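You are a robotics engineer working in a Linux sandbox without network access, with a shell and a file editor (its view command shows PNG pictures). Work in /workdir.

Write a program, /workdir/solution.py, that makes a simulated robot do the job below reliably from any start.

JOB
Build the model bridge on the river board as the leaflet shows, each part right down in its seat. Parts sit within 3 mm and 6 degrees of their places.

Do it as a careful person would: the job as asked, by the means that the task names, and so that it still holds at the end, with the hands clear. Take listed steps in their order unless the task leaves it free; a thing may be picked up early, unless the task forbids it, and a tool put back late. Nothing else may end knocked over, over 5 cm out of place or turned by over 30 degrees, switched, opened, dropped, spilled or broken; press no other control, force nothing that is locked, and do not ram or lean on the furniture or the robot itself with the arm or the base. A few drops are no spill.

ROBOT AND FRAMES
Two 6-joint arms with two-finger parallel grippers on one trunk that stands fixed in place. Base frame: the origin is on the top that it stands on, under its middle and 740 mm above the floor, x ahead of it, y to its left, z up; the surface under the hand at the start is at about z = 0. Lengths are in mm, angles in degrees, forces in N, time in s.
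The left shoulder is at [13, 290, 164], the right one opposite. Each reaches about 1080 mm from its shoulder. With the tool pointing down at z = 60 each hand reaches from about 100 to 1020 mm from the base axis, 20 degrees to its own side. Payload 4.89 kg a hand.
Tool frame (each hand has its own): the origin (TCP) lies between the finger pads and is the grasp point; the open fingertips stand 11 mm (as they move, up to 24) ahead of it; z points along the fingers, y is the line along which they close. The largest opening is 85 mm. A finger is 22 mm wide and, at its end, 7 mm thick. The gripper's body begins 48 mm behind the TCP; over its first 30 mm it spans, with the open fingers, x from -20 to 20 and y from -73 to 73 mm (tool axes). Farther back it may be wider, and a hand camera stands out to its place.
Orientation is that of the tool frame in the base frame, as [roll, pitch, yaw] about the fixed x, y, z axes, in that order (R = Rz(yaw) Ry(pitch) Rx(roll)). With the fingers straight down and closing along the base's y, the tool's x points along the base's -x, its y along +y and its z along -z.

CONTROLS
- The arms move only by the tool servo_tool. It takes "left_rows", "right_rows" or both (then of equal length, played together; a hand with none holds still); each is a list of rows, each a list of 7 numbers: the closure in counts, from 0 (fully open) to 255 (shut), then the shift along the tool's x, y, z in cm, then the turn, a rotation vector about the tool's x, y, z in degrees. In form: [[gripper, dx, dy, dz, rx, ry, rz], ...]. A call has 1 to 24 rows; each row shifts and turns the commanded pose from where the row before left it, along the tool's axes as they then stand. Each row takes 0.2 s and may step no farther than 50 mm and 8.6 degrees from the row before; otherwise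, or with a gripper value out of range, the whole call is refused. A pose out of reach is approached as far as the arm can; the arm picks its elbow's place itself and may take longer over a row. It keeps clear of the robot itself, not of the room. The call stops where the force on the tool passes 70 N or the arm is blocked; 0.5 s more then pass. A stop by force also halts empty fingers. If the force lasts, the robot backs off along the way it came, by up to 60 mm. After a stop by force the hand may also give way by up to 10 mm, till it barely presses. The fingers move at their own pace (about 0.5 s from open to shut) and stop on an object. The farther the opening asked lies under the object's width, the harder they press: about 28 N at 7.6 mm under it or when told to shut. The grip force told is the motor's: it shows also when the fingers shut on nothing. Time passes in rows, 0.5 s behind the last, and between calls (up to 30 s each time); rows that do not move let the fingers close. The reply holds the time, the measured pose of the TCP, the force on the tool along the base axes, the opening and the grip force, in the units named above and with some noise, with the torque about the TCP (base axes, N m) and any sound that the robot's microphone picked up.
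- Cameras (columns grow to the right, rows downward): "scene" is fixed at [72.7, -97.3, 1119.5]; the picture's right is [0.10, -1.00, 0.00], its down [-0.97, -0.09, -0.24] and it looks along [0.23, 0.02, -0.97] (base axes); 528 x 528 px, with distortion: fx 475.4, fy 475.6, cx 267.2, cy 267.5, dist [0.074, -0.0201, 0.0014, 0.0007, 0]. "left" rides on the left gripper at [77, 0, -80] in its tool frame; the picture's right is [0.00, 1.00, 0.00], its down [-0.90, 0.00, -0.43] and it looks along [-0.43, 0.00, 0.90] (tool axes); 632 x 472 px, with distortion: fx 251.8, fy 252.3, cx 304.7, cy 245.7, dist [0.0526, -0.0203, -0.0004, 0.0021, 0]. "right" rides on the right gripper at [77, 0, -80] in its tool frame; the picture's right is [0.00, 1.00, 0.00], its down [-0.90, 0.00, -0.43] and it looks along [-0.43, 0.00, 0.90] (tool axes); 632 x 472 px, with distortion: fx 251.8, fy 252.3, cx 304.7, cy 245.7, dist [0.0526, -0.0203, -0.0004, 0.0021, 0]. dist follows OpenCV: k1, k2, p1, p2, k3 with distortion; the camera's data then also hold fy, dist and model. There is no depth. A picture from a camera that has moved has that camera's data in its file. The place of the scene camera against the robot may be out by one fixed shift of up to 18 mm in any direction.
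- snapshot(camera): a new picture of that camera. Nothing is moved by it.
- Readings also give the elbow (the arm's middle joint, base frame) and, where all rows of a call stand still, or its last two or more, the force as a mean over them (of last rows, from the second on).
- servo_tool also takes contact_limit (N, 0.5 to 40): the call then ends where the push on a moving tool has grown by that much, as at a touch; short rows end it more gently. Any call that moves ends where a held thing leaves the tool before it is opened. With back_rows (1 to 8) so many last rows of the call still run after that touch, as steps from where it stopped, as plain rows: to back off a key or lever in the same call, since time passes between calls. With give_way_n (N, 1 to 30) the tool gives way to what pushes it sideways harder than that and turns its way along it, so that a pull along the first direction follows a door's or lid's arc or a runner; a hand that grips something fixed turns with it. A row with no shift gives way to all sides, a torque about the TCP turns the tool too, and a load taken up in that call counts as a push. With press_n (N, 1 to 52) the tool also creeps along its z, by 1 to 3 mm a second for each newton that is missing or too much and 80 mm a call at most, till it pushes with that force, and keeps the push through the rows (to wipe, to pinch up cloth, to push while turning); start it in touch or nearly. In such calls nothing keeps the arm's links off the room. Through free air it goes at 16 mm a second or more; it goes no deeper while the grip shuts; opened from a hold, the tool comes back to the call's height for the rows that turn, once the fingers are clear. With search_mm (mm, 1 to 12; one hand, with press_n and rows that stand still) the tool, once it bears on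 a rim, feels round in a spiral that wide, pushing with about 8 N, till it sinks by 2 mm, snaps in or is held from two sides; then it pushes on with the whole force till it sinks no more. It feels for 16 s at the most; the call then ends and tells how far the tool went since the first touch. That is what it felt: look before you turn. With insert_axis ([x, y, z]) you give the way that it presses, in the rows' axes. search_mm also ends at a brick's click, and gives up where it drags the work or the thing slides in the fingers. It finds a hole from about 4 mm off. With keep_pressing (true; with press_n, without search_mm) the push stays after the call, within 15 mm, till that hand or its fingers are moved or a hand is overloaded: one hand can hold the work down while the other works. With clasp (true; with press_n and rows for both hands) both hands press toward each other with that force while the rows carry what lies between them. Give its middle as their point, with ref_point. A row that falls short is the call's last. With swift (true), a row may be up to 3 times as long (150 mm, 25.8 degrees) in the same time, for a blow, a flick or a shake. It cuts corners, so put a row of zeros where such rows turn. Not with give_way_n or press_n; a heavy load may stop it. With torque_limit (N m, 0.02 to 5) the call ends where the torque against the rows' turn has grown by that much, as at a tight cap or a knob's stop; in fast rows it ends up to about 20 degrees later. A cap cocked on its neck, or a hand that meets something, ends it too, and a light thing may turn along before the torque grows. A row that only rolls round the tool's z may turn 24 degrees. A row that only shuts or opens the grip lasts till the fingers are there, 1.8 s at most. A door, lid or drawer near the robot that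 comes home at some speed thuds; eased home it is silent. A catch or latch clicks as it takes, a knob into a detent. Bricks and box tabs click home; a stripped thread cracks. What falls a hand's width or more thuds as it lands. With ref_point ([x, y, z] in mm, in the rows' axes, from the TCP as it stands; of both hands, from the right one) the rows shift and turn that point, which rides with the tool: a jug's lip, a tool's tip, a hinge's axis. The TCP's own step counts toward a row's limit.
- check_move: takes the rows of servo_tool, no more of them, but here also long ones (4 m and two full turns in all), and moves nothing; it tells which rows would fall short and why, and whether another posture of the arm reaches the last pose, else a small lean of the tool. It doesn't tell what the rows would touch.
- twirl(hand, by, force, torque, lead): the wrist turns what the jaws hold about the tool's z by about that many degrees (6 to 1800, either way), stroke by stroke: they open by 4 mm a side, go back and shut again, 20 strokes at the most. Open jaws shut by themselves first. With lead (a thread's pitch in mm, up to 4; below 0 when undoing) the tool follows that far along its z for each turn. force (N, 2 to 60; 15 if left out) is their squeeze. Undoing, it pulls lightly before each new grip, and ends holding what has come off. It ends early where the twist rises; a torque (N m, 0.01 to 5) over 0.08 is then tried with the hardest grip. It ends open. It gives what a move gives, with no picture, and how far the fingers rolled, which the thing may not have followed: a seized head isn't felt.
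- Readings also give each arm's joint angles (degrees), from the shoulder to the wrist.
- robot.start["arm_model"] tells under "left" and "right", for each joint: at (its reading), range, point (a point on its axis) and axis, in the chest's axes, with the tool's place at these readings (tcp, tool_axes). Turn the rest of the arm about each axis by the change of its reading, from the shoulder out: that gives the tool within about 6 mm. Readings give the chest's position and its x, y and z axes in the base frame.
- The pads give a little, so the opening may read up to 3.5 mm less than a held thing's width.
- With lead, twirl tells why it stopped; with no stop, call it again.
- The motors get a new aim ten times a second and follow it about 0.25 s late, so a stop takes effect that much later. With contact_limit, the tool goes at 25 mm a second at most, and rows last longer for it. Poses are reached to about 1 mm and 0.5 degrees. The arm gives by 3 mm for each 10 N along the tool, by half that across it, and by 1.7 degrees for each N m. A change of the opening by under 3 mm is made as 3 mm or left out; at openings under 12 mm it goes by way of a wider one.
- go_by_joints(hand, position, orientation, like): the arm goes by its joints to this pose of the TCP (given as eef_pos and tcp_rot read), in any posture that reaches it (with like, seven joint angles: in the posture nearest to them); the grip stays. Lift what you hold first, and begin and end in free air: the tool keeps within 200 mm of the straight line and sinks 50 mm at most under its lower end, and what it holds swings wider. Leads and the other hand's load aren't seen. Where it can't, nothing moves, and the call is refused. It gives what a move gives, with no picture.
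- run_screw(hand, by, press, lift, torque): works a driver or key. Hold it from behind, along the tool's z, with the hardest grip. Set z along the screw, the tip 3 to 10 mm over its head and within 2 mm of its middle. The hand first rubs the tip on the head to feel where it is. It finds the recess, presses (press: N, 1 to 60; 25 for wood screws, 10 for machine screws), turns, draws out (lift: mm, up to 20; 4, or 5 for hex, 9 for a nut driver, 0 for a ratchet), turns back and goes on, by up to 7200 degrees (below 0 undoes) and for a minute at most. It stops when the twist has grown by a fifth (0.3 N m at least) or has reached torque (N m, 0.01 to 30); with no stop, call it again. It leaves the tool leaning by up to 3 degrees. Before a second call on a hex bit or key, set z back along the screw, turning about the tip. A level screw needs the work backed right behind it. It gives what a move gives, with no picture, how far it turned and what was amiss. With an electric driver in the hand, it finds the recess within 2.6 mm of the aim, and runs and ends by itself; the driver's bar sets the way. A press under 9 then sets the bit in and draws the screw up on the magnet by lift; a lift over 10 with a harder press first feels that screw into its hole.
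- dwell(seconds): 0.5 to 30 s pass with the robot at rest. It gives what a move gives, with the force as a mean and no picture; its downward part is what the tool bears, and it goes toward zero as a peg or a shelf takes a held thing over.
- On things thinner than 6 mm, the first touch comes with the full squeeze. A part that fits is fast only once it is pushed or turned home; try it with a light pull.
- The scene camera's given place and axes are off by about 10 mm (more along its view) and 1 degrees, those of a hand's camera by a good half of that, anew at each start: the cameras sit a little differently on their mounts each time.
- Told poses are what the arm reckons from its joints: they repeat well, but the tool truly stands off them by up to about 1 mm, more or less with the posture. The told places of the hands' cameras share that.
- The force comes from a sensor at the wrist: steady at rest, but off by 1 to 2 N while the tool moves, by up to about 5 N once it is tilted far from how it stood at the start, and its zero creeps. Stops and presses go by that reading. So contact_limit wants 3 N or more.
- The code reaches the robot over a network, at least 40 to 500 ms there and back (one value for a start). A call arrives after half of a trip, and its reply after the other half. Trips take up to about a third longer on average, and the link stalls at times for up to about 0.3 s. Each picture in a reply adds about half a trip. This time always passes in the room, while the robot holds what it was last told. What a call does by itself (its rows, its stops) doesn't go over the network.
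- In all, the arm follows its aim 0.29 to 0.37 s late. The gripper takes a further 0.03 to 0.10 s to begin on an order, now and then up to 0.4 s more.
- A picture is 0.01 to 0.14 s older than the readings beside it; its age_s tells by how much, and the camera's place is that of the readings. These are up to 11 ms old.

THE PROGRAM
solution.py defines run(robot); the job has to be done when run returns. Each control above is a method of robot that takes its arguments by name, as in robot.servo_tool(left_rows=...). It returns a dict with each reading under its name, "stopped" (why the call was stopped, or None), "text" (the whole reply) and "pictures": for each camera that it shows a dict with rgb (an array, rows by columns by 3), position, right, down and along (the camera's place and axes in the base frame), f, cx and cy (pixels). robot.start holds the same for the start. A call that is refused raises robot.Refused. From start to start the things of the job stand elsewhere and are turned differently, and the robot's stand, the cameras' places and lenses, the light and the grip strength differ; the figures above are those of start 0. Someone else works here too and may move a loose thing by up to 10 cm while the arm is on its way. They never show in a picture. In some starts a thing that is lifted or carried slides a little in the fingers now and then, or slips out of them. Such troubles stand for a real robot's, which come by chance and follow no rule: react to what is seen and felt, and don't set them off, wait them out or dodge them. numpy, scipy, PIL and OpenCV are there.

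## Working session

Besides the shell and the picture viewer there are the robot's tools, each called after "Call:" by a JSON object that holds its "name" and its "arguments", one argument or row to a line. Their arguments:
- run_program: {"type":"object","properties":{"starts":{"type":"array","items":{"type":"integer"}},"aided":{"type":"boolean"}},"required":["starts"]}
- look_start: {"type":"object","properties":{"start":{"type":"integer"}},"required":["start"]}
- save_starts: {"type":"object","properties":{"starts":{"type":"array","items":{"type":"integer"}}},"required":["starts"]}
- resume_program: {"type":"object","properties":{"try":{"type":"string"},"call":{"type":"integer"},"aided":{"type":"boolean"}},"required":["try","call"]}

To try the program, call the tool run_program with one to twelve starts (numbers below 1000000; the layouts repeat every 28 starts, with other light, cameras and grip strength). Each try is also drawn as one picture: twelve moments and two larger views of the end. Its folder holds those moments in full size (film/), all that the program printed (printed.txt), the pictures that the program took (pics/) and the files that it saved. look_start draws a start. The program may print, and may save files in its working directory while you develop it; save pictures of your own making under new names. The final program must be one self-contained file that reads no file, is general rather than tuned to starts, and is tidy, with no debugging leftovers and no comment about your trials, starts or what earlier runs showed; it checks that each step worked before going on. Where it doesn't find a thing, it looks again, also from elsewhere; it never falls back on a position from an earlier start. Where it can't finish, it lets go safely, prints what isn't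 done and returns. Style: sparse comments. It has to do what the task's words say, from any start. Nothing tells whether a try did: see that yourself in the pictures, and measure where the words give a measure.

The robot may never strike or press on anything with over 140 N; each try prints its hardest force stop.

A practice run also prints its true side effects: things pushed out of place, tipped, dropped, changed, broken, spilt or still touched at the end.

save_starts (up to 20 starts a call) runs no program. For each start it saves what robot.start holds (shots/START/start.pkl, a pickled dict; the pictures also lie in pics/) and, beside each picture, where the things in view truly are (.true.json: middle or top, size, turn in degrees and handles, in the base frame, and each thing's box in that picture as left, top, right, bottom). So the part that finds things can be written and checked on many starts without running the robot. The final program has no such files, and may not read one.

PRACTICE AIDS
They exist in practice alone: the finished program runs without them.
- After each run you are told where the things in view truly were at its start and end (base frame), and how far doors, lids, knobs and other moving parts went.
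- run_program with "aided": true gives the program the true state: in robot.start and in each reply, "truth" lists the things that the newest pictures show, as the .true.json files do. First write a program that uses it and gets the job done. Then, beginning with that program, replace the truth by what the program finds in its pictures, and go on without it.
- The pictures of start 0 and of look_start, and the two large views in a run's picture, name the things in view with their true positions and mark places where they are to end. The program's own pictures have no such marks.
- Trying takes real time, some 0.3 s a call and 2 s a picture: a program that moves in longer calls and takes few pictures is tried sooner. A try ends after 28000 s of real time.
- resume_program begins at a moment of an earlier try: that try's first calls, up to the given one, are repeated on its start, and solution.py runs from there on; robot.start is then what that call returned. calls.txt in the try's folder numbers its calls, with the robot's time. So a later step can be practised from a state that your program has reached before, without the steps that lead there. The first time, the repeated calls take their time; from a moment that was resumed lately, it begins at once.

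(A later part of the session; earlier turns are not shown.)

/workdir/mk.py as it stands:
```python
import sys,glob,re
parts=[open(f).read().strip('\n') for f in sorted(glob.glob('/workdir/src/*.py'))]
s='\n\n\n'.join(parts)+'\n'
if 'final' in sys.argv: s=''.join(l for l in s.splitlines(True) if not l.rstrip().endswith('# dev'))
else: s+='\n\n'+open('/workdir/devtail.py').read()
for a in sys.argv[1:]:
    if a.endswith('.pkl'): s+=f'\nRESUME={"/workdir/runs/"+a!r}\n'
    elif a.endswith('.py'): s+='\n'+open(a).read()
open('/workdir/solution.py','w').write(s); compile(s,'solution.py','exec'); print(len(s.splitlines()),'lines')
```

Call:
{"name": "run_program", "arguments": {
  "starts": [187,188,189,190,191,192,193,194,195,196,197,198]
}}

```text
start 187: the program ran to its end; ended at 522 s after 305 calls; force stops 0; side effects: none; picture: runs/048_start187/film.png
truly, at the start (base frame, mm): river board middle [268.0, 54.0, 10.0], turned -97.0 degrees; bridge pier middle [410.0, 189.0, 23.0], turned -97.0 degrees; road ramp middle [525.0, -234.0, 24.0], turned -27.0 degrees; bridge pier middle [221.0, 333.0, 23.0], turned 89.0 degrees; road ramp middle [287.0, -423.0, 24.0], turned 180.0 degrees; road deck middle [224.0, 449.0, 7.0], turned 178.0 degrees; bridge truss middle [395.0, 18.0, 48.0], turned -89.0 degrees; bridge truss middle [439.0, 19.0, 48.0], turned -89.0 degrees; cross beam middle [310.0, -256.0, 10.0], turned -137.0 degrees; cross beam middle [410.0, -191.0, 10.0], turned -41.0 degrees; cross beam middle [402.0, -307.0, 10.0], turned 32.0 degrees; leaflet middle [596.0, 83.0, 133.0], turned -89.0 degrees; truss holder middle [417.0, 18.0, 13.0], turned -89.0 degrees
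truly, at the end (base frame, mm): river board middle [269.0, 55.0, 10.0], turned -97.0 degrees; bridge pier middle [280.0, 143.0, 37.0], turned -97.0 degrees; road ramp middle [250.0, -103.0, 38.0], turned 83.0 degrees; bridge pier middle [259.0, -32.0, 37.0], turned 83.0 degrees; road ramp middle [289.0, 214.0, 38.0], turned -97.0 degrees; road deck middle [270.0, 55.0, 55.0], turned -97.0 degrees; bridge truss middle [248.0, 58.0, 89.0], turned -97.0 degrees; bridge truss middle [292.0, 53.0, 89.0], turned -97.0 degrees; cross beam middle [265.0, 14.0, 122.0], turned -97.0 degrees; cross beam middle [276.0, 97.0, 122.0], turned -97.0 degrees; cross beam middle [270.0, 55.0, 122.0], turned 83.0 degrees; truss holder middle [417.0, 18.0, 13.0], turned -89.0 degrees; leaflet middle [596.0, 83.0, 133.0], turned -89.0 degrees
The bridge is built.

start 188: the program ran to its end; ended at 599 s after 300 calls; force stops 0; side effects: none; picture: runs/048_start188/film.png
truly, at the start (base frame, mm): river board middle [225.0, 70.0, 10.0], turned -90.0 degrees; bridge pier middle [88.0, 241.0, 23.0], turned -158.0 degrees; road ramp middle [420.0, -260.0, 24.0], turned -121.0 degrees; bridge pier middle [335.0, 330.0, 23.0], turned -41.0 degrees; road ramp middle [289.0, -325.0, 24.0], turned -107.0 degrees; road deck middle [423.0, 476.0, 7.0], turned 157.0 degrees; bridge truss middle [355.0, 74.0, 48.0], turned -110.0 degrees; bridge truss middle [396.0, 59.0, 48.0], turned -110.0 degrees; cross beam middle [401.0, 201.0, 10.0], turned 9.0 degrees; cross beam middle [87.0, -195.0, 10.0], turned -63.0 degrees; cross beam middle [374.0, -80.0, 10.0], turned 94.0 degrees; leaflet middle [546.0, 121.0, 133.0], turned -89.0 degrees; truss holder middle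 [375.0, 66.0, 13.0], turned -110.0 degrees
truly, at the end (base frame, mm): river board middle [225.0, 70.0, 10.0], turned -90.0 degrees; bridge pier middle [225.0, -18.0, 37.0], turned -90.0 degrees; road ramp middle [225.0, -89.0, 38.0], turned 90.0 degrees; bridge pier middle [226.0, 158.0, 37.0], turned -90.0 degrees; road ramp middle [226.0, 230.0, 38.0], turned -90.0 degrees; road deck middle [225.0, 70.0, 55.0], turned 89.0 degrees; bridge truss middle [247.0, 70.0, 89.0], turned -91.0 degrees; bridge truss middle [203.0, 71.0, 89.0], turned -91.0 degrees; cross beam middle [226.0, 112.0, 122.0], turned 89.0 degrees; cross beam middle [226.0, 70.0, 122.0], turned -91.0 degrees; cross beam middle [225.0, 28.0, 122.0], turned 89.0 degrees; truss holder middle [375.0, 66.0, 13.0], turned -110.0 degrees; leaflet middle [546.0, 121.0, 133.0], turned -89.0 degrees
the ramp is no longer where it was
The bridge is built.

start 189: the program ran to its end; ended at 518 s after 291 calls; force stops 0; side effects: none; picture: runs/048_start189/film.png
truly, at the start (base frame, mm): river board middle [139.0, -3.0, 10.0], turned 93.0 degrees; bridge pier middle [194.0, 359.0, 23.0], turned -34.0 degrees; road ramp middle [309.0, -269.0, 24.0], turned -123.0 degrees; bridge pier middle [280.0, 235.0, 23.0], turned 146.0 degrees; road ramp middle [493.0, -326.0, 24.0], turned 59.0 degrees; road deck middle [425.0, 375.0, 7.0], turned 128.0 degrees; bridge truss middle [351.0, -14.0, 48.0], turned -104.0 degrees; bridge truss middle [394.0, -25.0, 48.0], turned -104.0 degrees; cross beam middle [322.0, 127.0, 10.0], turned -65.0 degrees; cross beam middle [317.0, -153.0, 10.0], turned 171.0 degrees; cross beam middle [444.0, -422.0, 10.0], turned 76.0 degrees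; leaflet middle [576.0, 1.0, 133.0], turned -92.0 degrees; truss holder middle [373.0, -19.0, 13.0], turned -104.0 degrees
truly, at the end (base frame, mm): river board middle [140.0, -3.0, 10.0], turned 93.0 degrees; bridge pier middle [144.0, -91.0, 37.0], turned -87.0 degrees; road ramp middle [130.0, 157.0, 38.0], turned -87.0 degrees; bridge pier middle [134.0, 85.0, 37.0], turned 93.0 degrees; road ramp middle [149.0, -162.0, 38.0], turned 93.0 degrees; road deck middle [139.0, -3.0, 55.0], turned 93.0 degrees; bridge truss middle [117.0, -4.0, 89.0], turned -87.0 degrees; bridge truss middle [161.0, -2.0, 89.0], turned -87.0 degrees; cross beam middle [137.0, 38.0, 122.0], turned -87.0 degrees; cross beam middle [139.0, -3.0, 122.0], turned 94.0 degrees; cross beam middle [142.0, -45.0, 122.0], turned 93.0 degrees; truss holder middle [372.0, -19.0, 13.0], turned -103.0 degrees
the pier slipped out of the left hand
The bridge is built.

start 190: the program ran to its end; ended at 560 s after 288 calls; force stops 0; side effects: none; picture: runs/048_start190/film.png
truly, at the start (base frame, mm): river board middle [216.0, 43.0, 10.0], turned -92.0 degrees; bridge pier middle [178.0, 355.0, 23.0], turned 85.0 degrees; road ramp middle [369.0, -176.0, 24.0], turned -18.0 degrees; bridge pier middle [443.0, 312.0, 23.0], turned -100.0 degrees; road ramp middle [197.0, -380.0, 24.0], turned 16.0 degrees; road deck middle [320.0, 468.0, 7.0], turned 22.0 degrees; bridge truss middle [346.0, 113.0, 48.0], turned -119.0 degrees; bridge truss middle [384.0, 91.0, 48.0], turned -119.0 degrees; cross beam middle [464.0, -304.0, 10.0], turned -177.0 degrees; cross beam middle [409.0, -32.0, 10.0], turned -162.0 degrees; cross beam middle [387.0, -252.0,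 10.0], turned 66.0 degrees; leaflet middle [560.0, 63.0, 133.0], turned -91.0 degrees; truss holder middle [365.0, 102.0, 13.0], turned -119.0 degrees
truly, at the end (base frame, mm): river board middle [216.0, 43.0, 10.0], turned -92.0 degrees; bridge pier middle [213.0, -45.0, 37.0], turned 88.0 degrees; road ramp middle [211.0, -116.0, 38.0], turned 88.0 degrees; bridge pier middle [220.0, 131.0, 37.0], turned -92.0 degrees; road ramp middle [222.0, 203.0, 38.0], turned -92.0 degrees; road deck middle [217.0, 43.0, 55.0], turned 88.0 degrees; bridge truss middle [195.0, 43.0, 89.0], turned -92.0 degrees; bridge truss middle [239.0, 42.0, 89.0], turned -92.0 degrees; cross beam middle [217.0, 42.0, 122.0], turned -92.0 degrees; cross beam middle [218.0, 84.0, 122.0], turned -92.0 degrees; cross beam middle [215.0, 1.0, 122.0], turned 88.0 degrees; truss holder middle [365.0, 102.0, 13.0], turned -119.0 degrees; leaflet middle [560.0, 63.0, 133.0], turned -91.0 degrees
The bridge is built.

start 191: the program ran to its end; ended at 524 s after 291 calls; force stops 0; side effects: none; picture: runs/048_start191/film.png
truly, at the start (base frame, mm): river board middle [198.0, 103.0, 10.0], turned -91.0 degrees; road ramp middle [373.0, -309.0, 24.0], turned -114.0 degrees; bridge pier middle [374.0, 379.0, 23.0], turned 57.0 degrees; road ramp middle [149.0, -283.0, 24.0], turned 50.0 degrees; road deck middle [377.0, 472.0, 7.0], turned -3.0 degrees; bridge truss middle [332.0, 175.0, 48.0], turned -92.0 degrees; bridge truss middle [376.0, 173.0, 48.0], turned -92.0 degrees; cross beam middle [306.0, -59.0, 10.0], turned 160.0 degrees; cross beam middle [470.0, -211.0, 10.0], turned 119.0 degrees; cross beam middle [276.0, -221.0, 10.0], turned -101.0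 degrees; leaflet middle [551.0, 76.0, 133.0], turned -87.0 degrees; truss holder middle [354.0, 174.0, 13.0], turned -92.0 degrees
truly, at the end (base frame, mm): river board middle [198.0, 104.0, 10.0], turned -91.0 degrees; bridge pier middle [200.0, 192.0, 37.0], turned 89.0 degrees; road ramp middle [201.0, 264.0, 38.0], turned -91.0 degrees; bridge pier middle [198.0, 16.0, 37.0], turned 89.0 degrees; road ramp middle [196.0, -56.0, 38.0], turned 89.0 degrees; road deck middle [199.0, 103.0, 55.0], turned -91.0 degrees; bridge truss middle [177.0, 103.0, 89.0], turned -91.0 degrees; bridge truss middle [221.0, 103.0, 89.0], turned -91.0 degrees; cross beam middle [200.0, 145.0, 122.0], turned 90.0 degrees; cross beam middle [199.0, 103.0, 122.0], turned 90.0 degrees; cross beam middle [198.0, 61.0, 122.0], turned -90.0 degrees; truss holder middle [353.0, 174.0, 13.0], turned -92.0 degrees; leaflet middle [551.0, 76.0, 133.0], turned -87.0 degrees
The bridge is built.

start 192: the program ran to its end; ended at 681 s after 369 calls; force stops 0; side effects: none; picture: runs/048_start192/film.png
truly, at the start (base frame, mm): river board middle [275.0, 20.0, 10.0], turned -90.0 degrees; bridge pier middle [476.0, 396.0, 23.0], turned -12.0 degrees; road ramp middle [207.0, -300.0, 24.0], turned -177.0 degrees; bridge pier middle [325.0, 316.0, 23.0], turned 5.0 degrees; road ramp middle [235.0, -411.0, 24.0], turned 25.0 degrees; road deck middle [238.0, 411.0, 7.0], turned 10.0 degrees; bridge truss middle [402.0, -63.0, 48.0], turned -107.0 degrees; bridge truss middle [444.0, -76.0, 48.0], turned -107.0 degrees; cross beam middle [139.0, 22.0, 10.0], turned -70.0 degrees; cross beam middle [502.0, -320.0, 10.0], turned 11.0 degrees; cross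 beam middle [434.0, -222.0, 10.0], turned 83.0 degrees; leaflet middle [602.0, 41.0, 133.0], turned -92.0 degrees; truss holder middle [423.0, -70.0, 13.0], turned -107.0 degrees
truly, at the end (base frame, mm): river board middle [275.0, 20.0, 10.0], turned -90.0 degrees; bridge pier middle [275.0, -68.0, 37.0], turned -90.0 degrees; road ramp middle [276.0, 180.0, 38.0], turned -90.0 degrees; bridge pier middle [276.0, 108.0, 37.0], turned 90.0 degrees; road ramp middle [275.0, -139.0, 38.0], turned 90.0 degrees; road deck middle [276.0, 20.0, 55.0], turned -90.0 degrees; bridge truss middle [254.0, 20.0, 89.0], turned -90.0 degrees; bridge truss middle [298.0, 19.0, 89.0], turned -90.0 degrees; cross beam middle [276.0, 61.0, 122.0], turned -91.0 degrees; cross beam middle [276.0, 19.0, 122.0], turned -91.0 degrees; cross beam middle [275.0, -23.0, 122.0], turned 89.0 degrees; truss holder middle [423.0, -70.0, 13.0], turned -107.0 degrees; leaflet middle [602.0, 41.0, 133.0], turned -92.0 degrees
the deck slipped out of the left hand
the beam slipped out of the left hand
the left hand found no way to the ramp
the left hand found no way to the ramp
the left hand found no way to the ramp
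the left hand found no way to the ramp
no way was found to bring a ramp to its seat
The bridge is built.

start 193: the program ran to its end; ended at 523 s after 294 calls; force stops 0; side effects: none; picture: runs/048_start193/film.png
truly, at the start (base frame, mm): river board middle [274.0, 13.0, 10.0], turned -91.0 degrees; bridge pier middle [62.0, 183.0, 23.0], turned -45.0 degrees; road ramp middle [301.0, -279.0, 24.0], turned -154.0 degrees; road deck middle [289.0, 489.0, 7.0], turned 4.0 degrees; bridge truss middle [398.0, 26.0, 48.0], turned -78.0 degrees; bridge truss middle [441.0, 35.0, 48.0], turned -78.0 degrees; cross beam middle [428.0, 208.0, 10.0], turned 3.0 degrees; cross beam middle [500.0, -205.0, 10.0], turned -12.0 degrees; cross beam middle [452.0, -242.0, 10.0], turned 159.0 degrees; leaflet middle [596.0, 107.0, 133.0], turned -90.0 degrees; truss holder middle [419.0, 30.0, 13.0], turned -78.0 degrees
truly, at the end (base frame, mm): river board middle [274.0, 13.0, 10.0], turned -91.0 degrees; bridge pier middle [276.0, 100.0, 37.0], turned -92.0 degrees; road ramp middle [278.0, 172.0, 38.0], turned -91.0 degrees; bridge pier middle [271.0, -75.0, 37.0], turned -91.0 degrees; road ramp middle [270.0, -147.0, 38.0], turned 89.0 degrees; road deck middle [273.0, 12.0, 55.0], turned 88.0 degrees; bridge truss middle [295.0, 11.0, 89.0], turned -92.0 degrees; bridge truss middle [251.0, 12.0, 89.0], turned -92.0 degrees; cross beam middle [274.0, 53.0, 122.0], turned 88.0 degrees; cross beam middle [273.0, 12.0, 122.0], turned -92.0 degrees; cross beam middle [271.0, -30.0, 122.0], turned 88.0 degrees; truss holder middle [419.0, 30.0, 13.0], turned -78.0 degrees; leaflet middle [596.0, 107.0, 133.0], turned -90.0 degrees
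The bridge is built.

start 194: the program ran to its end; ended at 661 s after 374 calls; force stops 0; side effects: none; picture: runs/048_start194/film.png
truly, at the start (base frame, mm): river board middle [245.0, -381.0, 10.0], turned -89.0 degrees; bridge pier middle [462.0, -161.0, 23.0], turned 3.0 degrees; road ramp middle [127.0, -758.0, 24.0], turned 122.0 degrees; bridge pier middle [347.0, -167.0, 23.0], turned -58.0 degrees; road ramp middle [251.0, -852.0, 24.0], turned -86.0 degrees; road deck middle [344.0, -9.0, 7.0], turned 144.0 degrees; bridge truss middle [367.0, -452.0, 48.0], turned -81.0 degrees; bridge truss middle [411.0, -446.0, 48.0], turned -81.0 degrees; cross beam middle [402.0, -207.0, 10.0], turned 176.0 degrees; cross beam middle [338.0, -697.0, 10.0], turned 120.0 degrees; cross beam middle [416.0, -645.0, 10.0], turned 5.0 degrees; antler piece middle [315.0, 149.0, 56.0], turned -90.0 degrees; moose muzzle middle [315.0, 187.0, 38.0], turned -90.0 degrees; fir sapling middle [315.0, 225.0, 44.0], turned -90.0 degrees; slotted holder middle [315.0, 225.0, 13.0], turned -90.0 degrees; moose scarf middle [315.0, 263.0, 43.0], turned -90.0 degrees
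truly, at the end (base frame, mm): river board middle [245.0, -380.0, 10.0], turned -90.0 degrees; bridge pier middle [245.0, -469.0, 37.0], turned 90.0 degrees; road ramp middle [244.0, -221.0, 38.0], turned -90.0 degrees; bridge pier middle [244.0, -293.0, 37.0], turned -90.0 degrees; road ramp middle [245.0, -540.0, 38.0], turned 90.0 degrees; road deck middle [245.0, -381.0, 55.0], turned 90.0 degrees; bridge truss middle [223.0, -381.0, 89.0], turned -90.0 degrees; bridge truss middle [267.0, -381.0, 89.0], turned -90.0 degrees; cross beam middle [245.0, -381.0, 122.0], turned 90.0 degrees; cross beam middle [245.0, -339.0, 122.0], turned -90.0 degrees; cross beam middle [245.0, -423.0, 122.0], turned -90.0 degrees; truss holder middle [389.0, -449.0, 13.0], turned -81.0 degrees; leaflet middle [604.0, 490.0, 133.0], turned -90.0 degrees; leaflet middle [608.0, -383.0, 133.0], turned -91.0 degrees; oval plinth middle [280.0, 490.0, 11.0], turned -90.0 degrees; fir sapling middle [315.0, 301.0, 44.0], turned -90.0 degrees
The bridge is built.

start 195: the program ran to its end; ended at 609 s after 336 calls; force stops 0; side effects: none; picture: runs/048_start195/film.png
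truly, at the start (base frame, mm): river board middle [295.0, 31.0, 10.0], turned -90.0 degrees; bridge pier middle [427.0, 177.0, 23.0], turned 36.0 degrees; bridge pier middle [364.0, 306.0, 23.0], turned 143.0 degrees; road ramp middle [339.0, -471.0, 24.0], turned -10.0 degrees; road deck middle [296.0, 409.0, 7.0], turned -170.0 degrees; bridge truss middle [410.0, 34.0, 48.0], turned -90.0 degrees; bridge truss middle [454.0, 34.0, 48.0], turned -90.0 degrees; cross beam middle [107.0, 23.0, 10.0], turned -113.0 degrees; cross beam middle [421.0, -121.0, 10.0], turned -112.0 degrees; cross beam middle [483.0, -241.0, 10.0], turned 20.0 degrees; leaflet middle [600.0, 34.0, 133.0], turned -88.0 degrees; truss holder middle [432.0, 34.0, 13.0], turned -90.0 degrees
truly, at the end (base frame, mm): river board middle [295.0, 32.0, 10.0], turned -91.0 degrees; bridge pier middle [295.0, -56.0, 37.0], turned 89.0 degrees; road ramp middle [297.0, 192.0, 38.0], turned -91.0 degrees; bridge pier middle [296.0, 120.0, 37.0], turned 89.0 degrees; road ramp middle [294.0, -127.0, 38.0], turned 89.0 degrees; road deck middle [295.0, 31.0, 55.0], turned -90.0 degrees; bridge truss middle [317.0, 31.0, 89.0], turned -90.0 degrees; bridge truss middle [273.0, 31.0, 89.0], turned -90.0 degrees; cross beam middle [295.0, 73.0, 122.0], turned -90.0 degrees; cross beam middle [295.0, 31.0, 122.0], turned -90.0 degrees; cross beam middle [295.0, -11.0, 122.0], turned 90.0 degrees; truss holder middle [432.0, 34.0, 13.0], turned -90.0 degrees; leaflet middle [600.0, 34.0, 133.0], turned -88.0 degrees
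The bridge is built.

start 196: the program ran to its end; ended at 447 s after 288 calls; force stops 0; side effects: none; picture: runs/048_start196/film.png
truly, at the start (base frame, mm): bridge pier middle [454.0, 220.0, 23.0], turned -143.0 degrees; road ramp middle [203.0, -286.0, 24.0], turned 10.0 degrees; bridge pier middle [461.0, 317.0, 23.0], turned -171.0 degrees; road ramp middle [366.0, -448.0, 24.0], turned 16.0 degrees; road deck middle [290.0, 425.0, 7.0], turned -31.0 degrees; bridge truss middle [410.0, -4.0, 48.0], turned -113.0 degrees; bridge truss middle [451.0, -21.0, 48.0], turned -113.0 degrees; cross beam middle [445.0, 116.0, 10.0], turned -127.0 degrees; cross beam middle [450.0, -378.0, 10.0], turned -112.0 degrees; cross beam middle [488.0, -232.0, 10.0], turned -99.0 degrees; leaflet middle [615.0, 6.0, 133.0], turned -89.0 degrees; truss holder middle [430.0, -13.0, 13.0], turned -113.0 degrees
truly, at the end (base frame, mm): river board middle [199.0, 81.0, 10.0], turned 74.0 degrees; bridge pier middle [175.0, -4.0, 37.0], turned -106.0 degrees; road ramp middle [241.0, 234.0, 38.0], turned -106.0 degrees; bridge pier middle [222.0, 165.0, 37.0], turned -105.0 degrees; road ramp middle [156.0, -73.0, 38.0], turned 75.0 degrees; road deck middle [199.0, 81.0, 55.0], turned -105.0 degrees; bridge truss middle [220.0, 75.0, 89.0], turned -105.0 degrees; bridge truss middle [177.0, 87.0, 89.0], turned -105.0 degrees; cross beam middle [210.0, 121.0, 122.0], turned -105.0 degrees; cross beam middle [187.0, 41.0, 122.0], turned -105.0 degrees; cross beam middle [199.0, 81.0, 122.0], turned -105.0 degrees; truss holder middle [430.0, -13.0, 13.0], turned -112.0 degrees; leaflet middle [615.0, 6.0, 133.0], turned -89.0 degrees
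The bridge is built.

start 197: the program ran to its end; ended at 612 s after 389 calls; force stops 0; side effects: none; picture: runs/048_start197/film.png
truly, at the start (base frame, mm): river board middle [192.0, 110.0, 10.0], turned -91.0 degrees; bridge pier middle [301.0, 169.0, 23.0], turned -13.0 degrees; road ramp middle [353.0, -344.0, 24.0], turned 146.0 degrees; bridge pier middle [77.0, 217.0, 23.0], turned 141.0 degrees; road ramp middle [176.0, -337.0, 24.0], turned -48.0 degrees; road deck middle [316.0, 452.0, 7.0], turned 3.0 degrees; bridge truss middle [294.0, -36.0, 48.0], turned -80.0 degrees; bridge truss middle [337.0, -29.0, 48.0], turned -80.0 degrees; cross beam middle [272.0, -248.0, 10.0], turned 88.0 degrees; cross beam middle [79.0, -79.0, 10.0], turned -118.0 degrees; cross beam middle [457.0, -226.0, 10.0], turned 173.0 degrees; leaflet middle [502.0, 117.0, 133.0], turned -87.0 degrees; truss holder middle [315.0, -33.0, 13.0], turned -80.0 degrees
truly, at the end (base frame, mm): river board middle [192.0, 111.0, 10.0], turned -91.0 degrees; bridge pier middle [194.0, 199.0, 37.0], turned 89.0 degrees; road ramp middle [188.0, -49.0, 38.0], turned 89.0 degrees; bridge pier middle [190.0, 23.0, 37.0], turned 89.0 degrees; road ramp middle [195.0, 271.0, 38.0], turned -91.0 degrees; road deck middle [192.0, 112.0, 55.0], turned 89.0 degrees; bridge truss middle [170.0, 113.0, 89.0], turned -91.0 degrees; bridge truss middle [214.0, 112.0, 89.0], turned -91.0 degrees; cross beam middle [191.0, 70.0, 122.0], turned 89.0 degrees; cross beam middle [194.0, 154.0, 122.0], turned -91.0 degrees; cross beam middle [192.0, 112.0, 122.0], turned 89.0 degrees; truss holder middle [315.0, -33.0, 13.0], turned -80.0 degrees; leaflet middle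 [502.0, 117.0, 133.0], turned -87.0 degrees
the pier is no longer where it was
the left hand was stopped: it fell short
The bridge is built.

start 198: the program ran to its end; ended at 536 s after 283 calls; force stops 0; side effects: none; picture: runs/048_start198/film.png
truly, at the start (base frame, mm): river board middle [199.0, 34.0, 10.0], turned 80.0 degrees; bridge pier middle [314.0, 323.0, 23.0], turned -107.0 degrees; road ramp middle [282.0, -327.0, 24.0], turned 92.0 degrees; bridge pier middle [409.0, 339.0, 23.0], turned 141.0 degrees; road ramp middle [121.0, -297.0, 24.0], turned 140.0 degrees; road deck middle [387.0, 471.0, 7.0], turned -20.0 degrees; bridge truss middle [348.0, 44.0, 48.0], turned -97.0 degrees; bridge truss middle [392.0, 39.0, 48.0], turned -97.0 degrees; cross beam middle [395.0, -198.0, 10.0], turned -140.0 degrees; cross beam middle [355.0, -92.0, 10.0], turned -59.0 degrees; cross beam middle [461.0, -264.0, 10.0], turned 53.0 degrees; leaflet middle [556.0, 60.0, 133.0], turned -87.0 degrees; truss holder middle [370.0, 42.0, 13.0], turned -97.0 degrees
truly, at the end (base frame, mm): river board middle [201.0, 36.0, 10.0], turned 80.0 degrees; bridge pier middle [217.0, 122.0, 37.0], turned -100.0 degrees; road ramp middle [172.0, -121.0, 38.0], turned 80.0 degrees; bridge pier middle [186.0, -51.0, 37.0], turned 80.0 degrees; road ramp middle [229.0, 192.0, 38.0], turned -100.0 degrees; road deck middle [202.0, 36.0, 55.0], turned -100.0 degrees; bridge truss middle [180.0, 40.0, 89.0], turned -100.0 degrees; bridge truss middle [224.0, 32.0, 89.0], turned -100.0 degrees; cross beam middle [194.0, -5.0, 122.0], turned -100.0 degrees; cross beam middle [209.0, 77.0, 122.0], turned -100.0 degrees; cross beam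 middle [202.0, 36.0, 122.0], turned 79.0 degrees; truss holder middle [370.0, 42.0, 13.0], turned -97.0 degrees; leaflet middle [556.0, 60.0, 133.0], turned -87.0 degrees
The bridge is built.
```

```bash
cd /workdir && cat endchk.py && python endchk.py <<'E'
187;269 55 -97;p 280 143 37 -97;p 259 -32 37 83;r 250 -103 38 83;r 289 214 38 -97;d 270 55 55 -97;t 248 58 89 -97;t 292 53 89 -97;b 265 14 122 -97;b 276 97 122 -97;b 270 55 122 83
188;225 70 -90;p 225 -18 37 -90;p 226 158 37 -90;r 225 -89 38 90;r 226 230 38 -90;d 225 70 55 89;t 247 70 89 -91;t 203 71 89 -91;b 226 112 122 89;b 226 70 122 -91;b 225 28 122 89
189;140 -3 93;p 144 -91 37 -87;p 134 85 37 93;r 130 157 38 -87;r 149 -162 38 93;d 139 -3 55 93;t 117 -4 89 -87;t 161 -2 89 -87;b 137 38 122 -87;b 139 -3 122 94;b 142 -45 122 93
190;216 43 -92;p 213 -45 37 88;p 220 131 37 -92;r 211 -116 38 88;r 222 203 38 -92;d 217 43 55 88;t 195 43 89 -92;t 239 42 89 -92;b 217 42 122 -92;b 218 84 122 -92;b 215 1 122 88
191;198 104 -91;p 200 192 37 89;p 198 16 37 89;r 201 264 38 -91;r 196 -56 38 89;d 199 103 55 -91;t 177 103 89 -91;t 221 103 89 -91;b 200 145 122 90;b 199 103 122 90;b 198 61 122 -90
192;275 20 -90;p 275 -68 37 -90;p 276 108 37 90;r 276 180 38 -90;r 275 -139 38 90;d 276 20 55 -90;t 254 20 89 -90;t 298 19 89 -90;b 276 61 122 -91;b 276 19 122 -91;b 275 -23 122 89
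193;274 13 -91;p 276 100 37 -92;p 271 -75 37 -91;r 278 172 38 -91;r 270 -147 38 89;d 273 12 55 88;t 295 11 89 -92;t 251 12 89 -92;b 274 53 122 88;b 273 12 122 -92;b 271 -30 122 88
194;245 -380 -90;p 245 -469 37 90;p 244 -293 37 -90;r 244 -221 38 -90;r 245 -540 38 90;d 245 -381 55 90;t 223 -381 89 -90;t 267 -381 89 -90;b 245 -381 122 90;b 245 -339 122 -90;b 245 -423 122 -90
195;295 32 -91;p 295 -56 37 89;p 296 120 37 89;r 297 192 38 -91;r 294 -127 38 89;d 295 31 55 -90;t 317 31 89 -90;t 273 31 89 -90;b 295 73 122 -90;b 295 31 122 -90;b 295 -11 122 90
196;199 81 74;p 175 -4 37 -106;p 222 165 37 -105;r 241 234 38 -106;r 156 -73 38 75;d 199 81 55 -105;t 220 75 89 -105;t 177 87 89 -105;b 210 121 122 -105;b 187 41 122 -105;b 199 81 122 -105
197;192 111 -91;p 194 199 37 89;p 190 23 37 89;r 188 -49 38 89;r 195 271 38 -91;d 192 112 55 89;t 170 113 89 -91;t 214 112 89 -91;b 191 70 122 89;b 194 154 122 -91;b 192 112 122 89
198;201 36 80;p 217 122 37 -100;p 186 -51 37 80;r 172 -121 38 80;r 229 192 38 -100;d 202 36 55 -100;t 180 40 89 -100;t 224 32 89 -100;b 194 -5 122 -100;b 209 77 122 -100;b 202 36 122 79
E
ls runs/048_start192 runs/048_start197; tail -120 runs/048_start192/calls.txt | awk '{printf "%s:%s:%s ", $1,$2,$4}'
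```

```text
import numpy as np,sys
S={'p':[(88,0,37),(-88,0,37)],'d':[(0,0,55)],'t':[(0,22,89),(0,-22,89)],'b':[(x,0,122) for x in(0,42,-42)],'r':[(160,0,38),(-160,0,38)]}
for line in sys.stdin:
    name,board,*parts=line.strip().split(';'); bx,by,ba=map(float,board.split()); a=np.radians(ba); R=np.array([[np.cos(a),np.sin(a)],[-np.sin(a),np.cos(a)]])
    wd=wa=wz=0; used=set()
    for p in parts:
        k,*v=p.split(); x,y,z,t=map(float,v); q=np.r_[R@[x-bx,y-by],z]; i=int(np.argmin([np.linalg.norm(q-s) for s in S[k]])); used.add((k,i))
        want=ba+(180*(S[k][i][0]>0) if k=='r' else 0); per=360 if k=='r' else 180
        wd=max(wd,np.linalg.norm(q-S[k][i])); wz=max(wz,abs(z-S[k][i][2])); wa=max(wa,abs((t-want+per/2)%per-per/2))
    print(name,len(used),'seats filled; worst %.1f mm, height %.0f mm, %.0f deg'%(wd,wz,wa))
187 10 seats filled; worst 1.9 mm, height 0 mm, 0 deg
188 10 seats filled; worst 1.0 mm, height 0 mm, 1 deg
189 10 seats filled; worst 1.6 mm, height 0 mm, 1 deg
190 10 seats filled; worst 1.4 mm, height 0 mm, 0 deg
191 10 seats filled; worst 1.7 mm, height 0 mm, 1 deg
192 10 seats filled; worst 1.4 mm, height 0 mm, 1 deg
193 10 seats filled; worst 2.5 mm, height 0 mm, 1 deg
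194 10 seats filled; worst 1.4 mm, height 0 mm, 0 deg
195 10 seats filled; worst 2.0 mm, height 0 mm, 1 deg
196 10 seats filled; worst 2.2 mm, height 0 mm, 1 deg
197 10 seats filled; worst 1.6 mm, height 0 mm, 0 deg
198 10 seats filled; worst 1.6 mm, height 0 mm, 1 deg
runs/048_start192:
calls.txt
film
film.png
pics
printed.txt
solution.py

runs/048_start197:
calls.txt
film
film.png
pics
printed.txt
solution.py
250:437.9:servo_tool 251:438.1:snapshot 252:440.1:servo_tool 253:440.4:check_move 254:446.0:servo_tool 255:450.9:servo_tool 256:451.1:snapshot 257:452.3:servo_tool 258:455.6:servo_tool 259:457.1:servo_tool 260:458.5:servo_tool 261:458.8:check_move 262:462.7:servo_tool 263:464.1:servo_tool 264:464.4:check_move 265:467.4:servo_tool 266:467.6:snapshot 267:468.4:check_move 268:471.4:servo_tool 269:471.6:snapshot 270:472.4:check_move 271:475.5:servo_tool 272:475.7:snapshot 273:476.2:check_move 274:477.8:servo_tool 275:478.0:snapshot 276:478.4:check_move 277:481.4:servo_tool 278:481.7:snapshot 279:482.1:check_move 280:486.9:servo_tool 281:487.1:snapshot 282:491.8:servo_tool 283:492.0:check_move 284:495.1:servo_tool 285:495.3:snapshot 286:496.5:servo_tool 287:499.8:servo_tool 288:501.3:servo_tool 289:502.7:servo_tool 290:502.9:check_move 291:505.6:servo_tool 292:505.8:snapshot 293:507.7:servo_tool 294:510.0:servo_tool 295:510.2:snapshot 296:512.3:servo_tool 297:515.1:servo_tool 298:516.8:servo_tool 299:518.6:servo_tool 300:520.7:servo_tool 301:520.9:snapshot 302:523.4:servo_tool 303:528.6:servo_tool 304:539.5:servo_tool 305:554.5:servo_tool 306:561.2:servo_tool 307:561.5:check_move 308:567.1:servo_tool 309:568.4:servo_tool 310:568.6:check_move 311:572.0:servo_tool 312:572.3:snapshot 313:573.5:servo_tool 314:576.8:servo_tool 315:578.3:servo_tool 316:579.7:servo_tool 317:581.1:servo_tool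 318:582.6:servo_tool 319:582.8:check_move 320:586.3:servo_tool 321:586.5:snapshot 322:588.3:servo_tool 323:590.5:servo_tool 324:590.7:snapshot 325:592.4:servo_tool 326:594.6:servo_tool 327:596.6:servo_tool 328:598.9:servo_tool 329:600.5:servo_tool 330:602.4:servo_tool 331:604.4:servo_tool 332:604.6:snapshot 333:613.2:check_move 334:614.6:servo_tool 335:622.8:servo_tool 336:623.1:check_move 337:626.9:servo_tool 338:627.1:check_move 339:632.9:servo_tool 340:634.8:servo_tool 341:635.0:snapshot 342:636.3:servo_tool 343:639.6:servo_tool 344:641.0:servo_tool 345:642.5:servo_tool 346:643.7:servo_tool 347:645.1:servo_tool 348:645.5:check_move 349:651.1:servo_tool 350:652.2:servo_tool 351:652.4:snapshot 352:654.2:servo_tool 353:656.5:servo_tool 354:656.7:snapshot 355:658.4:servo_tool 356:660.4:servo_tool 357:662.4:servo_tool 358:664.7:servo_tool 359:666.3:servo_tool 360:668.2:servo_tool 361:670.4:servo_tool 362:670.6:snapshot 363:671.2:check_move 364:673.8:servo_tool 365:674.0:snapshot 366:675.0:check_move 367:678.0:servo_tool 368:678.2:snapshot 369:680.5:servo_tool 
```

View /workdir/runs/048_start192/film.png

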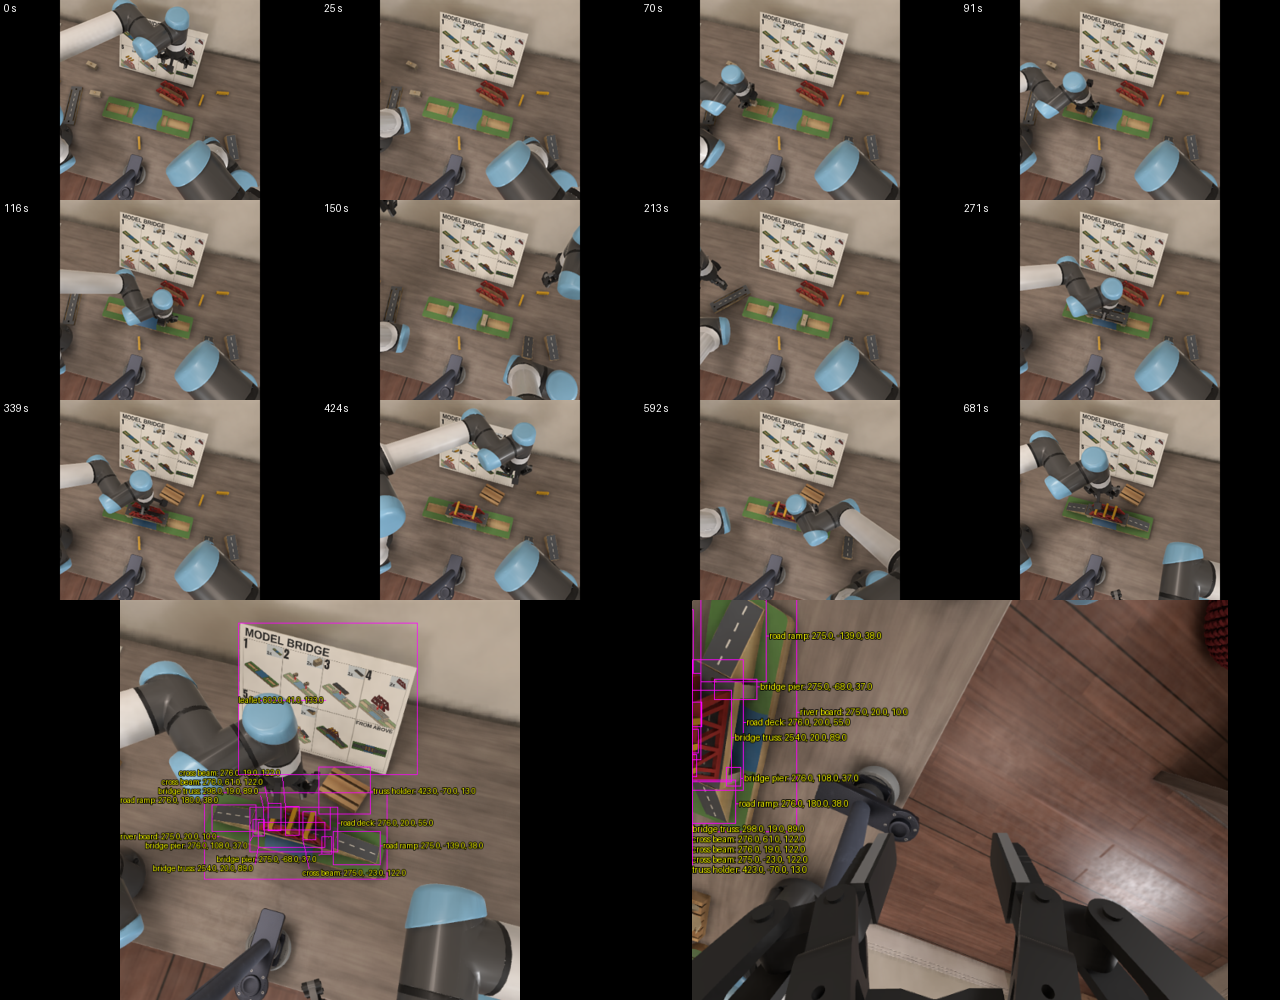

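```bash
cd /workdir && python mk.py
```

```text
2434 lines
```

Call:
{"name": "run_program", "arguments": {
  "starts": [192,197]
}}

```text
start 192: the program ran to its end; ended at 619 s after 354 calls; force stops 0; side effects: none; picture: runs/049_start192/film.png
truly, at the start (base frame, mm): river board middle [275.0, 20.0, 10.0], turned -90.0 degrees; bridge pier middle [476.0, 396.0, 23.0], turned -12.0 degrees; road ramp middle [207.0, -300.0, 24.0], turned -177.0 degrees; bridge pier middle [325.0, 316.0, 23.0], turned 5.0 degrees; road ramp middle [235.0, -411.0, 24.0], turned 25.0 degrees; road deck middle [238.0, 411.0, 7.0], turned 10.0 degrees; bridge truss middle [402.0, -63.0, 48.0], turned -107.0 degrees; bridge truss middle [444.0, -76.0, 48.0], turned -107.0 degrees; cross beam middle [139.0, 22.0, 10.0], turned -70.0 degrees; cross beam middle [502.0, -320.0, 10.0], turned 11.0 degrees; cross beam middle [434.0, -222.0, 10.0], turned 83.0 degrees; leaflet middle [602.0, 41.0, 133.0], turned -92.0 degrees; truss holder middle [423.0, -70.0, 13.0], turned -107.0 degrees
truly, at the end (base frame, mm): river board middle [276.0, 22.0, 10.0], turned -90.0 degrees; bridge pier middle [275.0, -66.0, 37.0], turned -90.0 degrees; road ramp middle [276.0, 182.0, 38.0], turned -90.0 degrees; bridge pier middle [276.0, 110.0, 37.0], turned 90.0 degrees; road ramp middle [275.0, -138.0, 38.0], turned 90.0 degrees; road deck middle [276.0, 22.0, 55.0], turned 90.0 degrees; bridge truss middle [254.0, 22.0, 89.0], turned -90.0 degrees; bridge truss middle [298.0, 22.0, 89.0], turned -90.0 degrees; cross beam middle [276.0, 64.0, 122.0], turned -90.0 degrees; cross beam middle [276.0, 22.0, 122.0], turned 90.0 degrees; cross beam middle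 [275.0, -20.0, 122.0], turned 90.0 degrees; truss holder middle [422.0, -69.0, 13.0], turned -107.0 degrees; leaflet middle [602.0, 41.0, 133.0], turned -92.0 degrees; slotted holder middle [315.0, 625.0, 13.0], turned -90.0 degrees
the pier slipped out of the left hand
a beam does not seem to be in its seat
a ramp does not seem to be in its seat
The bridge is built.

start 197: the program ran to its end; ended at 482 s after 295 calls; force stops 0; side effects: none; picture: runs/049_start197/film.png
truly, at the start (base frame, mm): river board middle [192.0, 110.0, 10.0], turned -91.0 degrees; bridge pier middle [301.0, 169.0, 23.0], turned -13.0 degrees; road ramp middle [353.0, -344.0, 24.0], turned 146.0 degrees; bridge pier middle [77.0, 217.0, 23.0], turned 141.0 degrees; road ramp middle [176.0, -337.0, 24.0], turned -48.0 degrees; road deck middle [316.0, 452.0, 7.0], turned 3.0 degrees; bridge truss middle [294.0, -36.0, 48.0], turned -80.0 degrees; bridge truss middle [337.0, -29.0, 48.0], turned -80.0 degrees; cross beam middle [272.0, -248.0, 10.0], turned 88.0 degrees; cross beam middle [79.0, -79.0, 10.0], turned -118.0 degrees; cross beam middle [457.0, -226.0, 10.0], turned 173.0 degrees; leaflet middle [502.0, 117.0, 133.0], turned -87.0 degrees; truss holder middle [315.0, -33.0, 13.0], turned -80.0 degrees
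truly, at the end (base frame, mm): river board middle [192.0, 110.0, 10.0], turned -91.0 degrees; bridge pier middle [194.0, 198.0, 37.0], turned -91.0 degrees; road ramp middle [188.0, -49.0, 38.0], turned 89.0 degrees; bridge pier middle [190.0, 22.0, 37.0], turned 89.0 degrees; road ramp middle [195.0, 269.0, 38.0], turned -91.0 degrees; road deck middle [193.0, 109.0, 55.0], turned 89.0 degrees; bridge truss middle [171.0, 110.0, 89.0], turned -91.0 degrees; bridge truss middle [215.0, 109.0, 89.0], turned -91.0 degrees; cross beam middle [191.0, 68.0, 122.0], turned 89.0 degrees; cross beam middle [194.0, 151.0, 122.0], turned -92.0 degrees; cross beam middle [192.0, 110.0, 122.0], turned 89.0 degrees; truss holder middle [315.0, -33.0, 13.0], turned -80.0 degrees; leaflet middle [502.0, 117.0, 133.0], turned -87.0 degrees
The bridge is built.
```

```bash
cd /workdir && grep -n -B12 -A14 "SETBACK unseated" runs/049_start192/trace.txt | cut -c1-200; grep "board" runs/049_start192/trace.txt | cut -c1-150; cat runs/048_start197/calls.txt | awk '{printf "%s:%s:%s ", $1,$2,substr($4,1,2)}' | cut -c1-2600
```

```text
140-#202 took False 9.90 [-0.4 0.2 -0.0 0.2 -0.1 -0.0] [-0.2 -0.4 -0.2]
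141-#206  held False 79 0.91 32.23 [-0.2 0.3 -0.1 -0.0 -0.2 0.2] swung 0.91 32.32 [-0.2 0.4 -0.2 0.0 -0.2 0.2]
142-#206  site 801 0.69 [-0.0 0.2 0.5 0.1 -0.1 0.2]
143-#206  bearers 332 0.71 [-0.2 0.0 0.0 0.1 0.0 -0.2]
144-#209  held False 67 0.88 25.67 [0.1 0.0 0.0 -0.0 -0.1 -0.1] swung 0.88 25.95 [-0.1 -0.9 2.1 0.1 -0.1 -0.1]
145-#209  site 1569 0.65 [0.0 -0.2 -0.2 -0.1 0.1 0.0]
146-#209  bearers 597 0.66 [0.1 0.2 -0.1 0.1 -0.0 -0.2]
147-#211  down [-0.4 0.2 -0.5 0.1 -0.2 0.4] [0.3 0.0 0.4] True
148-#212  press [0.0 -0.4 -0.5 0.1 -0.3 0.4] [-1.2 0.4 7.9] False
149-#215  site 886 0.70 [-0.2 -0.1 -0.0 0.0 0.1 0.1]
150-#215 SEATED beam 100 0.72 [-0.0 -0.0 -0.2 -0.2 -0.1 0.0] 0.84 [0.1 -6.1 8.8 1.8 -1.0 0.1] 373.60
151-#215   rise beam -0.11 -0.32
152:#215 SETBACK unseated beam
153-#215 CHECKPOINT
154-#229 examined beam [281.4 0.4 20.0] 4 0.80 0.93 4.00 [274.9 -21.8 112.3 -0.4 1.1 90.2]
155-#229 CHECKPOINT
156-#229   chart beam left 4.99 True True 38
157-#229 move beam left 4.99 [139.5 21.3 27.5] 200.37 0.59 30 to [274.8 62.6 112.7] True
158-#233 confirm beam 0.94 0.89 1.00 100 [0.1 0.1 0.4 0.1 0.6 0.1]
159-#236 took False 9.90 [0.4 0.1 -0.7 -0.1 -0.1 0.2] [0.3 -0.4 0.2]
160-#240  held False 64 0.84 23.63 [-0.2 0.2 0.0 0.0 -0.6 0.0] swung 0.85 24.20 [-0.1 -1.3 3.3 0.3 -0.6 -0.0]
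161-#240  site 947 0.64 [-0.4 -0.4 0.0 -0.0 0.0 -0.0]
162-#240  bearers 286 0.54 [0.1 0.0 0.6 0.1 -0.1 -0.2]
163-#243  held False 80 0.85 29.23 [-0.1 -0.2 0.3 0.0 -0.2 0.3] swung 0.87 30.44 [-0.1 -0.7 1.1 -0.1 -0.2 0.2]
164-#243  site 1825 0.65 [0.1 0.2 -0.3 0.0 -0.0 0.0]
165-#243  bearers 495 0.57 [0.2 -0.0 0.2 0.1 -0.0 -0.1]
166-#245  down [-0.8 -0.1 -0.7 -0.0 0.0 -0.2] [-0.1 0.2 1.3] True
--
217-#318 took False 44.00 [-1.3 -0.1 0.6 0.3 0.2 0.1] [0.0 -1.3 1.3]
218-#322  held False 215 0.66 51.61 [-0.3 -0.1 -0.8 0.4 -0.1 0.1] swung 0.72 60.76 [-0.6 -0.1 -1.6 0.5 -0.3 0.1]
219-#322  site 207 0.72 [0.2 1.0 0.6 0.2 -0.1 0.1]
220-#325  held False 197 0.72 56.20 [-0.3 -0.2 -0.4 -0.2 -0.0 -0.2] swung 0.74 58.64 [-1.2 0.0 -1.7 0.1 0.3 -0.1]
221-#325  site 336 0.69 [0.1 -0.2 0.6 -0.2 -0.3 -0.0]
222-#327  down [1.4 -2.5 8.5 -5.9 -3.6 -0.1] [-0.5 0.7 0.1] False
223-#328  slide [-0.4 0.2 6.2 -6.1 -4.2 -0.0] [7.2 -2.4 3.5] False
224-#329  right [-1.0 0.1 -0.5 0.0 0.3 -0.2] [1.8 1.3 4.2] False
225-#330  press [-1.0 -0.0 -0.5 -0.1 0.3 -0.2] [3.0 1.5 8.0] False
226-#333  site 448 0.67 [-0.4 0.1 -0.6 -0.0 0.3 0.0]
227-#333 SEATED ramp 192 0.82 [1.8 0.1 2.8 -0.0 -1.0 -0.2] 0.87 [2.9 0.2 4.7 0.1 -1.7 -0.2] 581.40
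228-#333   rise ramp 3.77 1.88
229:#333 SETBACK unseated ramp
230-#333 CHECKPOINT
231-#336  site 1043 0.69 [0.2 -0.1 -0.8 0.0 0.0 -0.1]
232-#336   still beam 145 0.90 [-0.1 0.2 -0.1 0.2 0.3 -0.2] 0.90 [-0.4 0.2 -0.6 0.3 0.7 -0.2] 584.70
233-#336   rise beam -0.01 -0.29
234-#336   still beam 94 0.95 [-0.2 -0.4 -0.1 0.2 -0.1 0.1] 0.95 [0.0 -0.1 0.3 1.0 -0.6 0.1] 584.70
235-#336   rise beam 0.02 -0.21
236-#336   still beam 146 0.87 [-0.1 -0.2 0.2 0.8 0.6 -0.5] 0.86 [-0.2 -0.2 0.0 1.1 0.9 -0.6] 584.70
237-#336   rise beam 0.69 -0.30
238-#336 SEATED ramp 101 0.69 [0.9 0.3 -0.5 0.6 -1.6 -0.1] 0.72 [4.9 -0.2 5.7 1.1 -4.0 -0.2] 584.70
239-#336   rise ramp 1.27 -2.33
240-#339  site 1385 0.64 [-0.4 -0.1 0.0 0.0 0.2 0.0]
241-#339   still beam 174 0.77 [-1.5 0.6 1.4 -1.9 4.9 0.4] 0.69 [-2.3 -8.8 1.3 -2.3 8.0 0.3] 588.90
242-#339   rise beam 2.83 -0.12
243-#339   still beam 150 0.76 [-0.2 0.0 0.7 -1.5 -0.6 -0.2] 0.80 [-0.2 -0.1 1.6 -4.9 -1.2 -0.9] 588.90
#5 board left 410 0.87 [271.5 20.8] 90.01 [-0.0 1.3 -2.9 0.1 -0.0 -0.0]
#8 board left 410 0.91 [271.2 20.9] 90.15 [-0.0 1.3 -2.8 0.1 0.0 -0.1]
#11 board left 246 0.91 [274.8 20.1] 90.16 [-0.9 3.5 -1.7 -0.1 0.0 -0.2]
#14 board left 309 0.92 [274.8 20.1] 90.19 [-1.0 3.7 -1.8 -0.1 0.1 -0.2]
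#17 board left 186 0.91 [274.8 20.1] 90.17 [-1.0 3.9 -1.7 -0.0 0.1 -0.2]
#22 board right 410 0.90 [274.7 20.1] 90.13 [4.3 5.2 5.3 -0.1 0.4 0.0]
#25 board right 242 0.90 [274.8 20.2] 90.11 [4.8 5.8 5.4 0.0 0.4 0.0]
#28 board right 292 0.90 [274.8 20.2] 90.12 [4.6 6.0 5.5 0.1 0.4 0.0]
#31 board right 180 0.91 [274.9 20.2] 90.16 [4.5 6.1 5.6 0.1 0.4 -0.0]
1:0.2:ch 2:2.2:se 3:2.2:sn 4:2.7:ch 5:4.8:se 6:4.9:sn 7:5.2:ch 8:7.4:se 9:7.5:sn 10:7.7:ch 11:11.2:se 12:11.3:sn 13:11.6:ch 14:15.1:se 15:15.1:sn 16:15.4:ch 17:18.1:se 18:18.2:sn 19:18.5:ch 20:22.0:se 21:22.1:ch 22:26.2:se 23:26.3:sn 24:26.6:ch 25:30.1:se 26:30.2:sn 27:30.6:ch 28:32.2:se 29:32.4:ch 30:35.9:se 31:35.9:sn 32:36.3:ch 33:39.0:se 34:39.1:sn 35:44.3:se 36:44.4:ch 37:48.7:se 38:48.8:ch 39:53.3:se 40:53.4:sn 41:56.0:se 42:56.1:ch 43:60.5:se 44:60.5:ch 45:66.1:se 46:69.0:se 47:69.1:sn 48:70.1:se 49:73.3:se 50:74.8:se 51:76.1:se 52:76.2:ch 53:79.2:se 54:79.3:sn 55:80.7:se 56:82.8:se 57:82.9:sn 58:84.2:se 59:85.5:se 60:87.0:se 61:88.3:se 62:89.8:se 63:91.8:se 64:93.6:se 65:94.9:se 66:97.4:se 67:97.5:sn 68:98.8:se 69:100.7:se 70:102.2:se 71:104.0:se 72:106.2:se 73:106.3:sn 74:108.5:se 75:108.6:ch 76:114.1:se 77:115.7:se 78:115.8:ch 79:119.9:se 80:120.0:sn 81:121.0:se 82:124.2:se 83:125.5:se 84:126.9:se 85:128.2:se 86:129.5:se 87:129.6:ch 88:135.2:se 89:139.1:se 90:139.2:sn 91:140.9:se 92:142.2:se 93:143.2:se 94:144.7:se 95:144.9:ch 96:149.8:se 97:152.5:se 98:154.0:se 99:155.7:se 100:157.7:se 101:157.8:ch 102:160.3:se 103:160.4:sn 104:160.6:ch 105:163.6:se 106:163.6:sn 107:165.7:se 108:165.8:ch 109:169.1:se 110:169.2:ch 111:174.3:se 112:174.4:sn 113:175.5:se 114:178.7:se 115:180.6:se 116:181.9:se 117:182.0:ch 118:183.9:se 119:184.0:sn 120:185.5:se 121:187.6:se 122:187.7:sn 123:189.0:se 124:190.4:se 125:191.9:se 126:193.2:se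 127:194.8:se 128:197.0:se 129:198.5:se 130:199.8:se 131:202.3:se 132:202.4:sn 133:203.7:se 134:205.0:se 135:206.5:se 136:208.1:se 137:210.2:se 138:212.3:se 139:212.4:sn 140:214.6:se 141:214.7:ch 142:217.2:se 143:217.3:ch 144:222.4:se 145:222.5:ch 146:226.4:se 147:226.5:sn 148:227.8:se 149:231.0:se 150:232.3:se 151:233.6:se 152:234.9:se 153:236.2:se 154:236.3:ch 155:240.3:se 156:240.3:sn 157:242.1:se 158:243.2:se 159:245.7:se 160:247.2:se 161:248.7:se 162:250.0:se 163:251.7:se 164:251.8:sn 165:253.5:se 166:256.1:se 167:257.6:se 168:259.4:se 169:261.3:se 170:261.4:sn 171:263.9:se 172:264.0:ch 173:266.5:se 174:266.6:sn 175:268.0:se 176:271.2:se 177:272.5:se 178:274.4:se 179:274.5:ch 180:276.4:se 181:276.5:sn 182:278.4:se 183:280.5:se 184:280.6:sn 185:282.6:se 186:283.7:se 187:285.6:se 188:287.7:se 189:289.3:se 190:290.6:se 191:291.7:se 192:293.6:se 193:295.1:se 194:296.4:se 195:297.9:se 196:298.0:sn 197:299.8:se 198:301.4:se 199:303.3:se 200:305.4:se 201:306.9:se 202:308.7:se 203:310.8:se 204:310.9:sn 205:313.0:se 206:313.1:ch 207:315.4:se 208:315.5:sn 209:316.9:se 210:320.1:se 211:321.4:se 212:323.3:se 213:323.4:ch 214:325.3:se 215:
```

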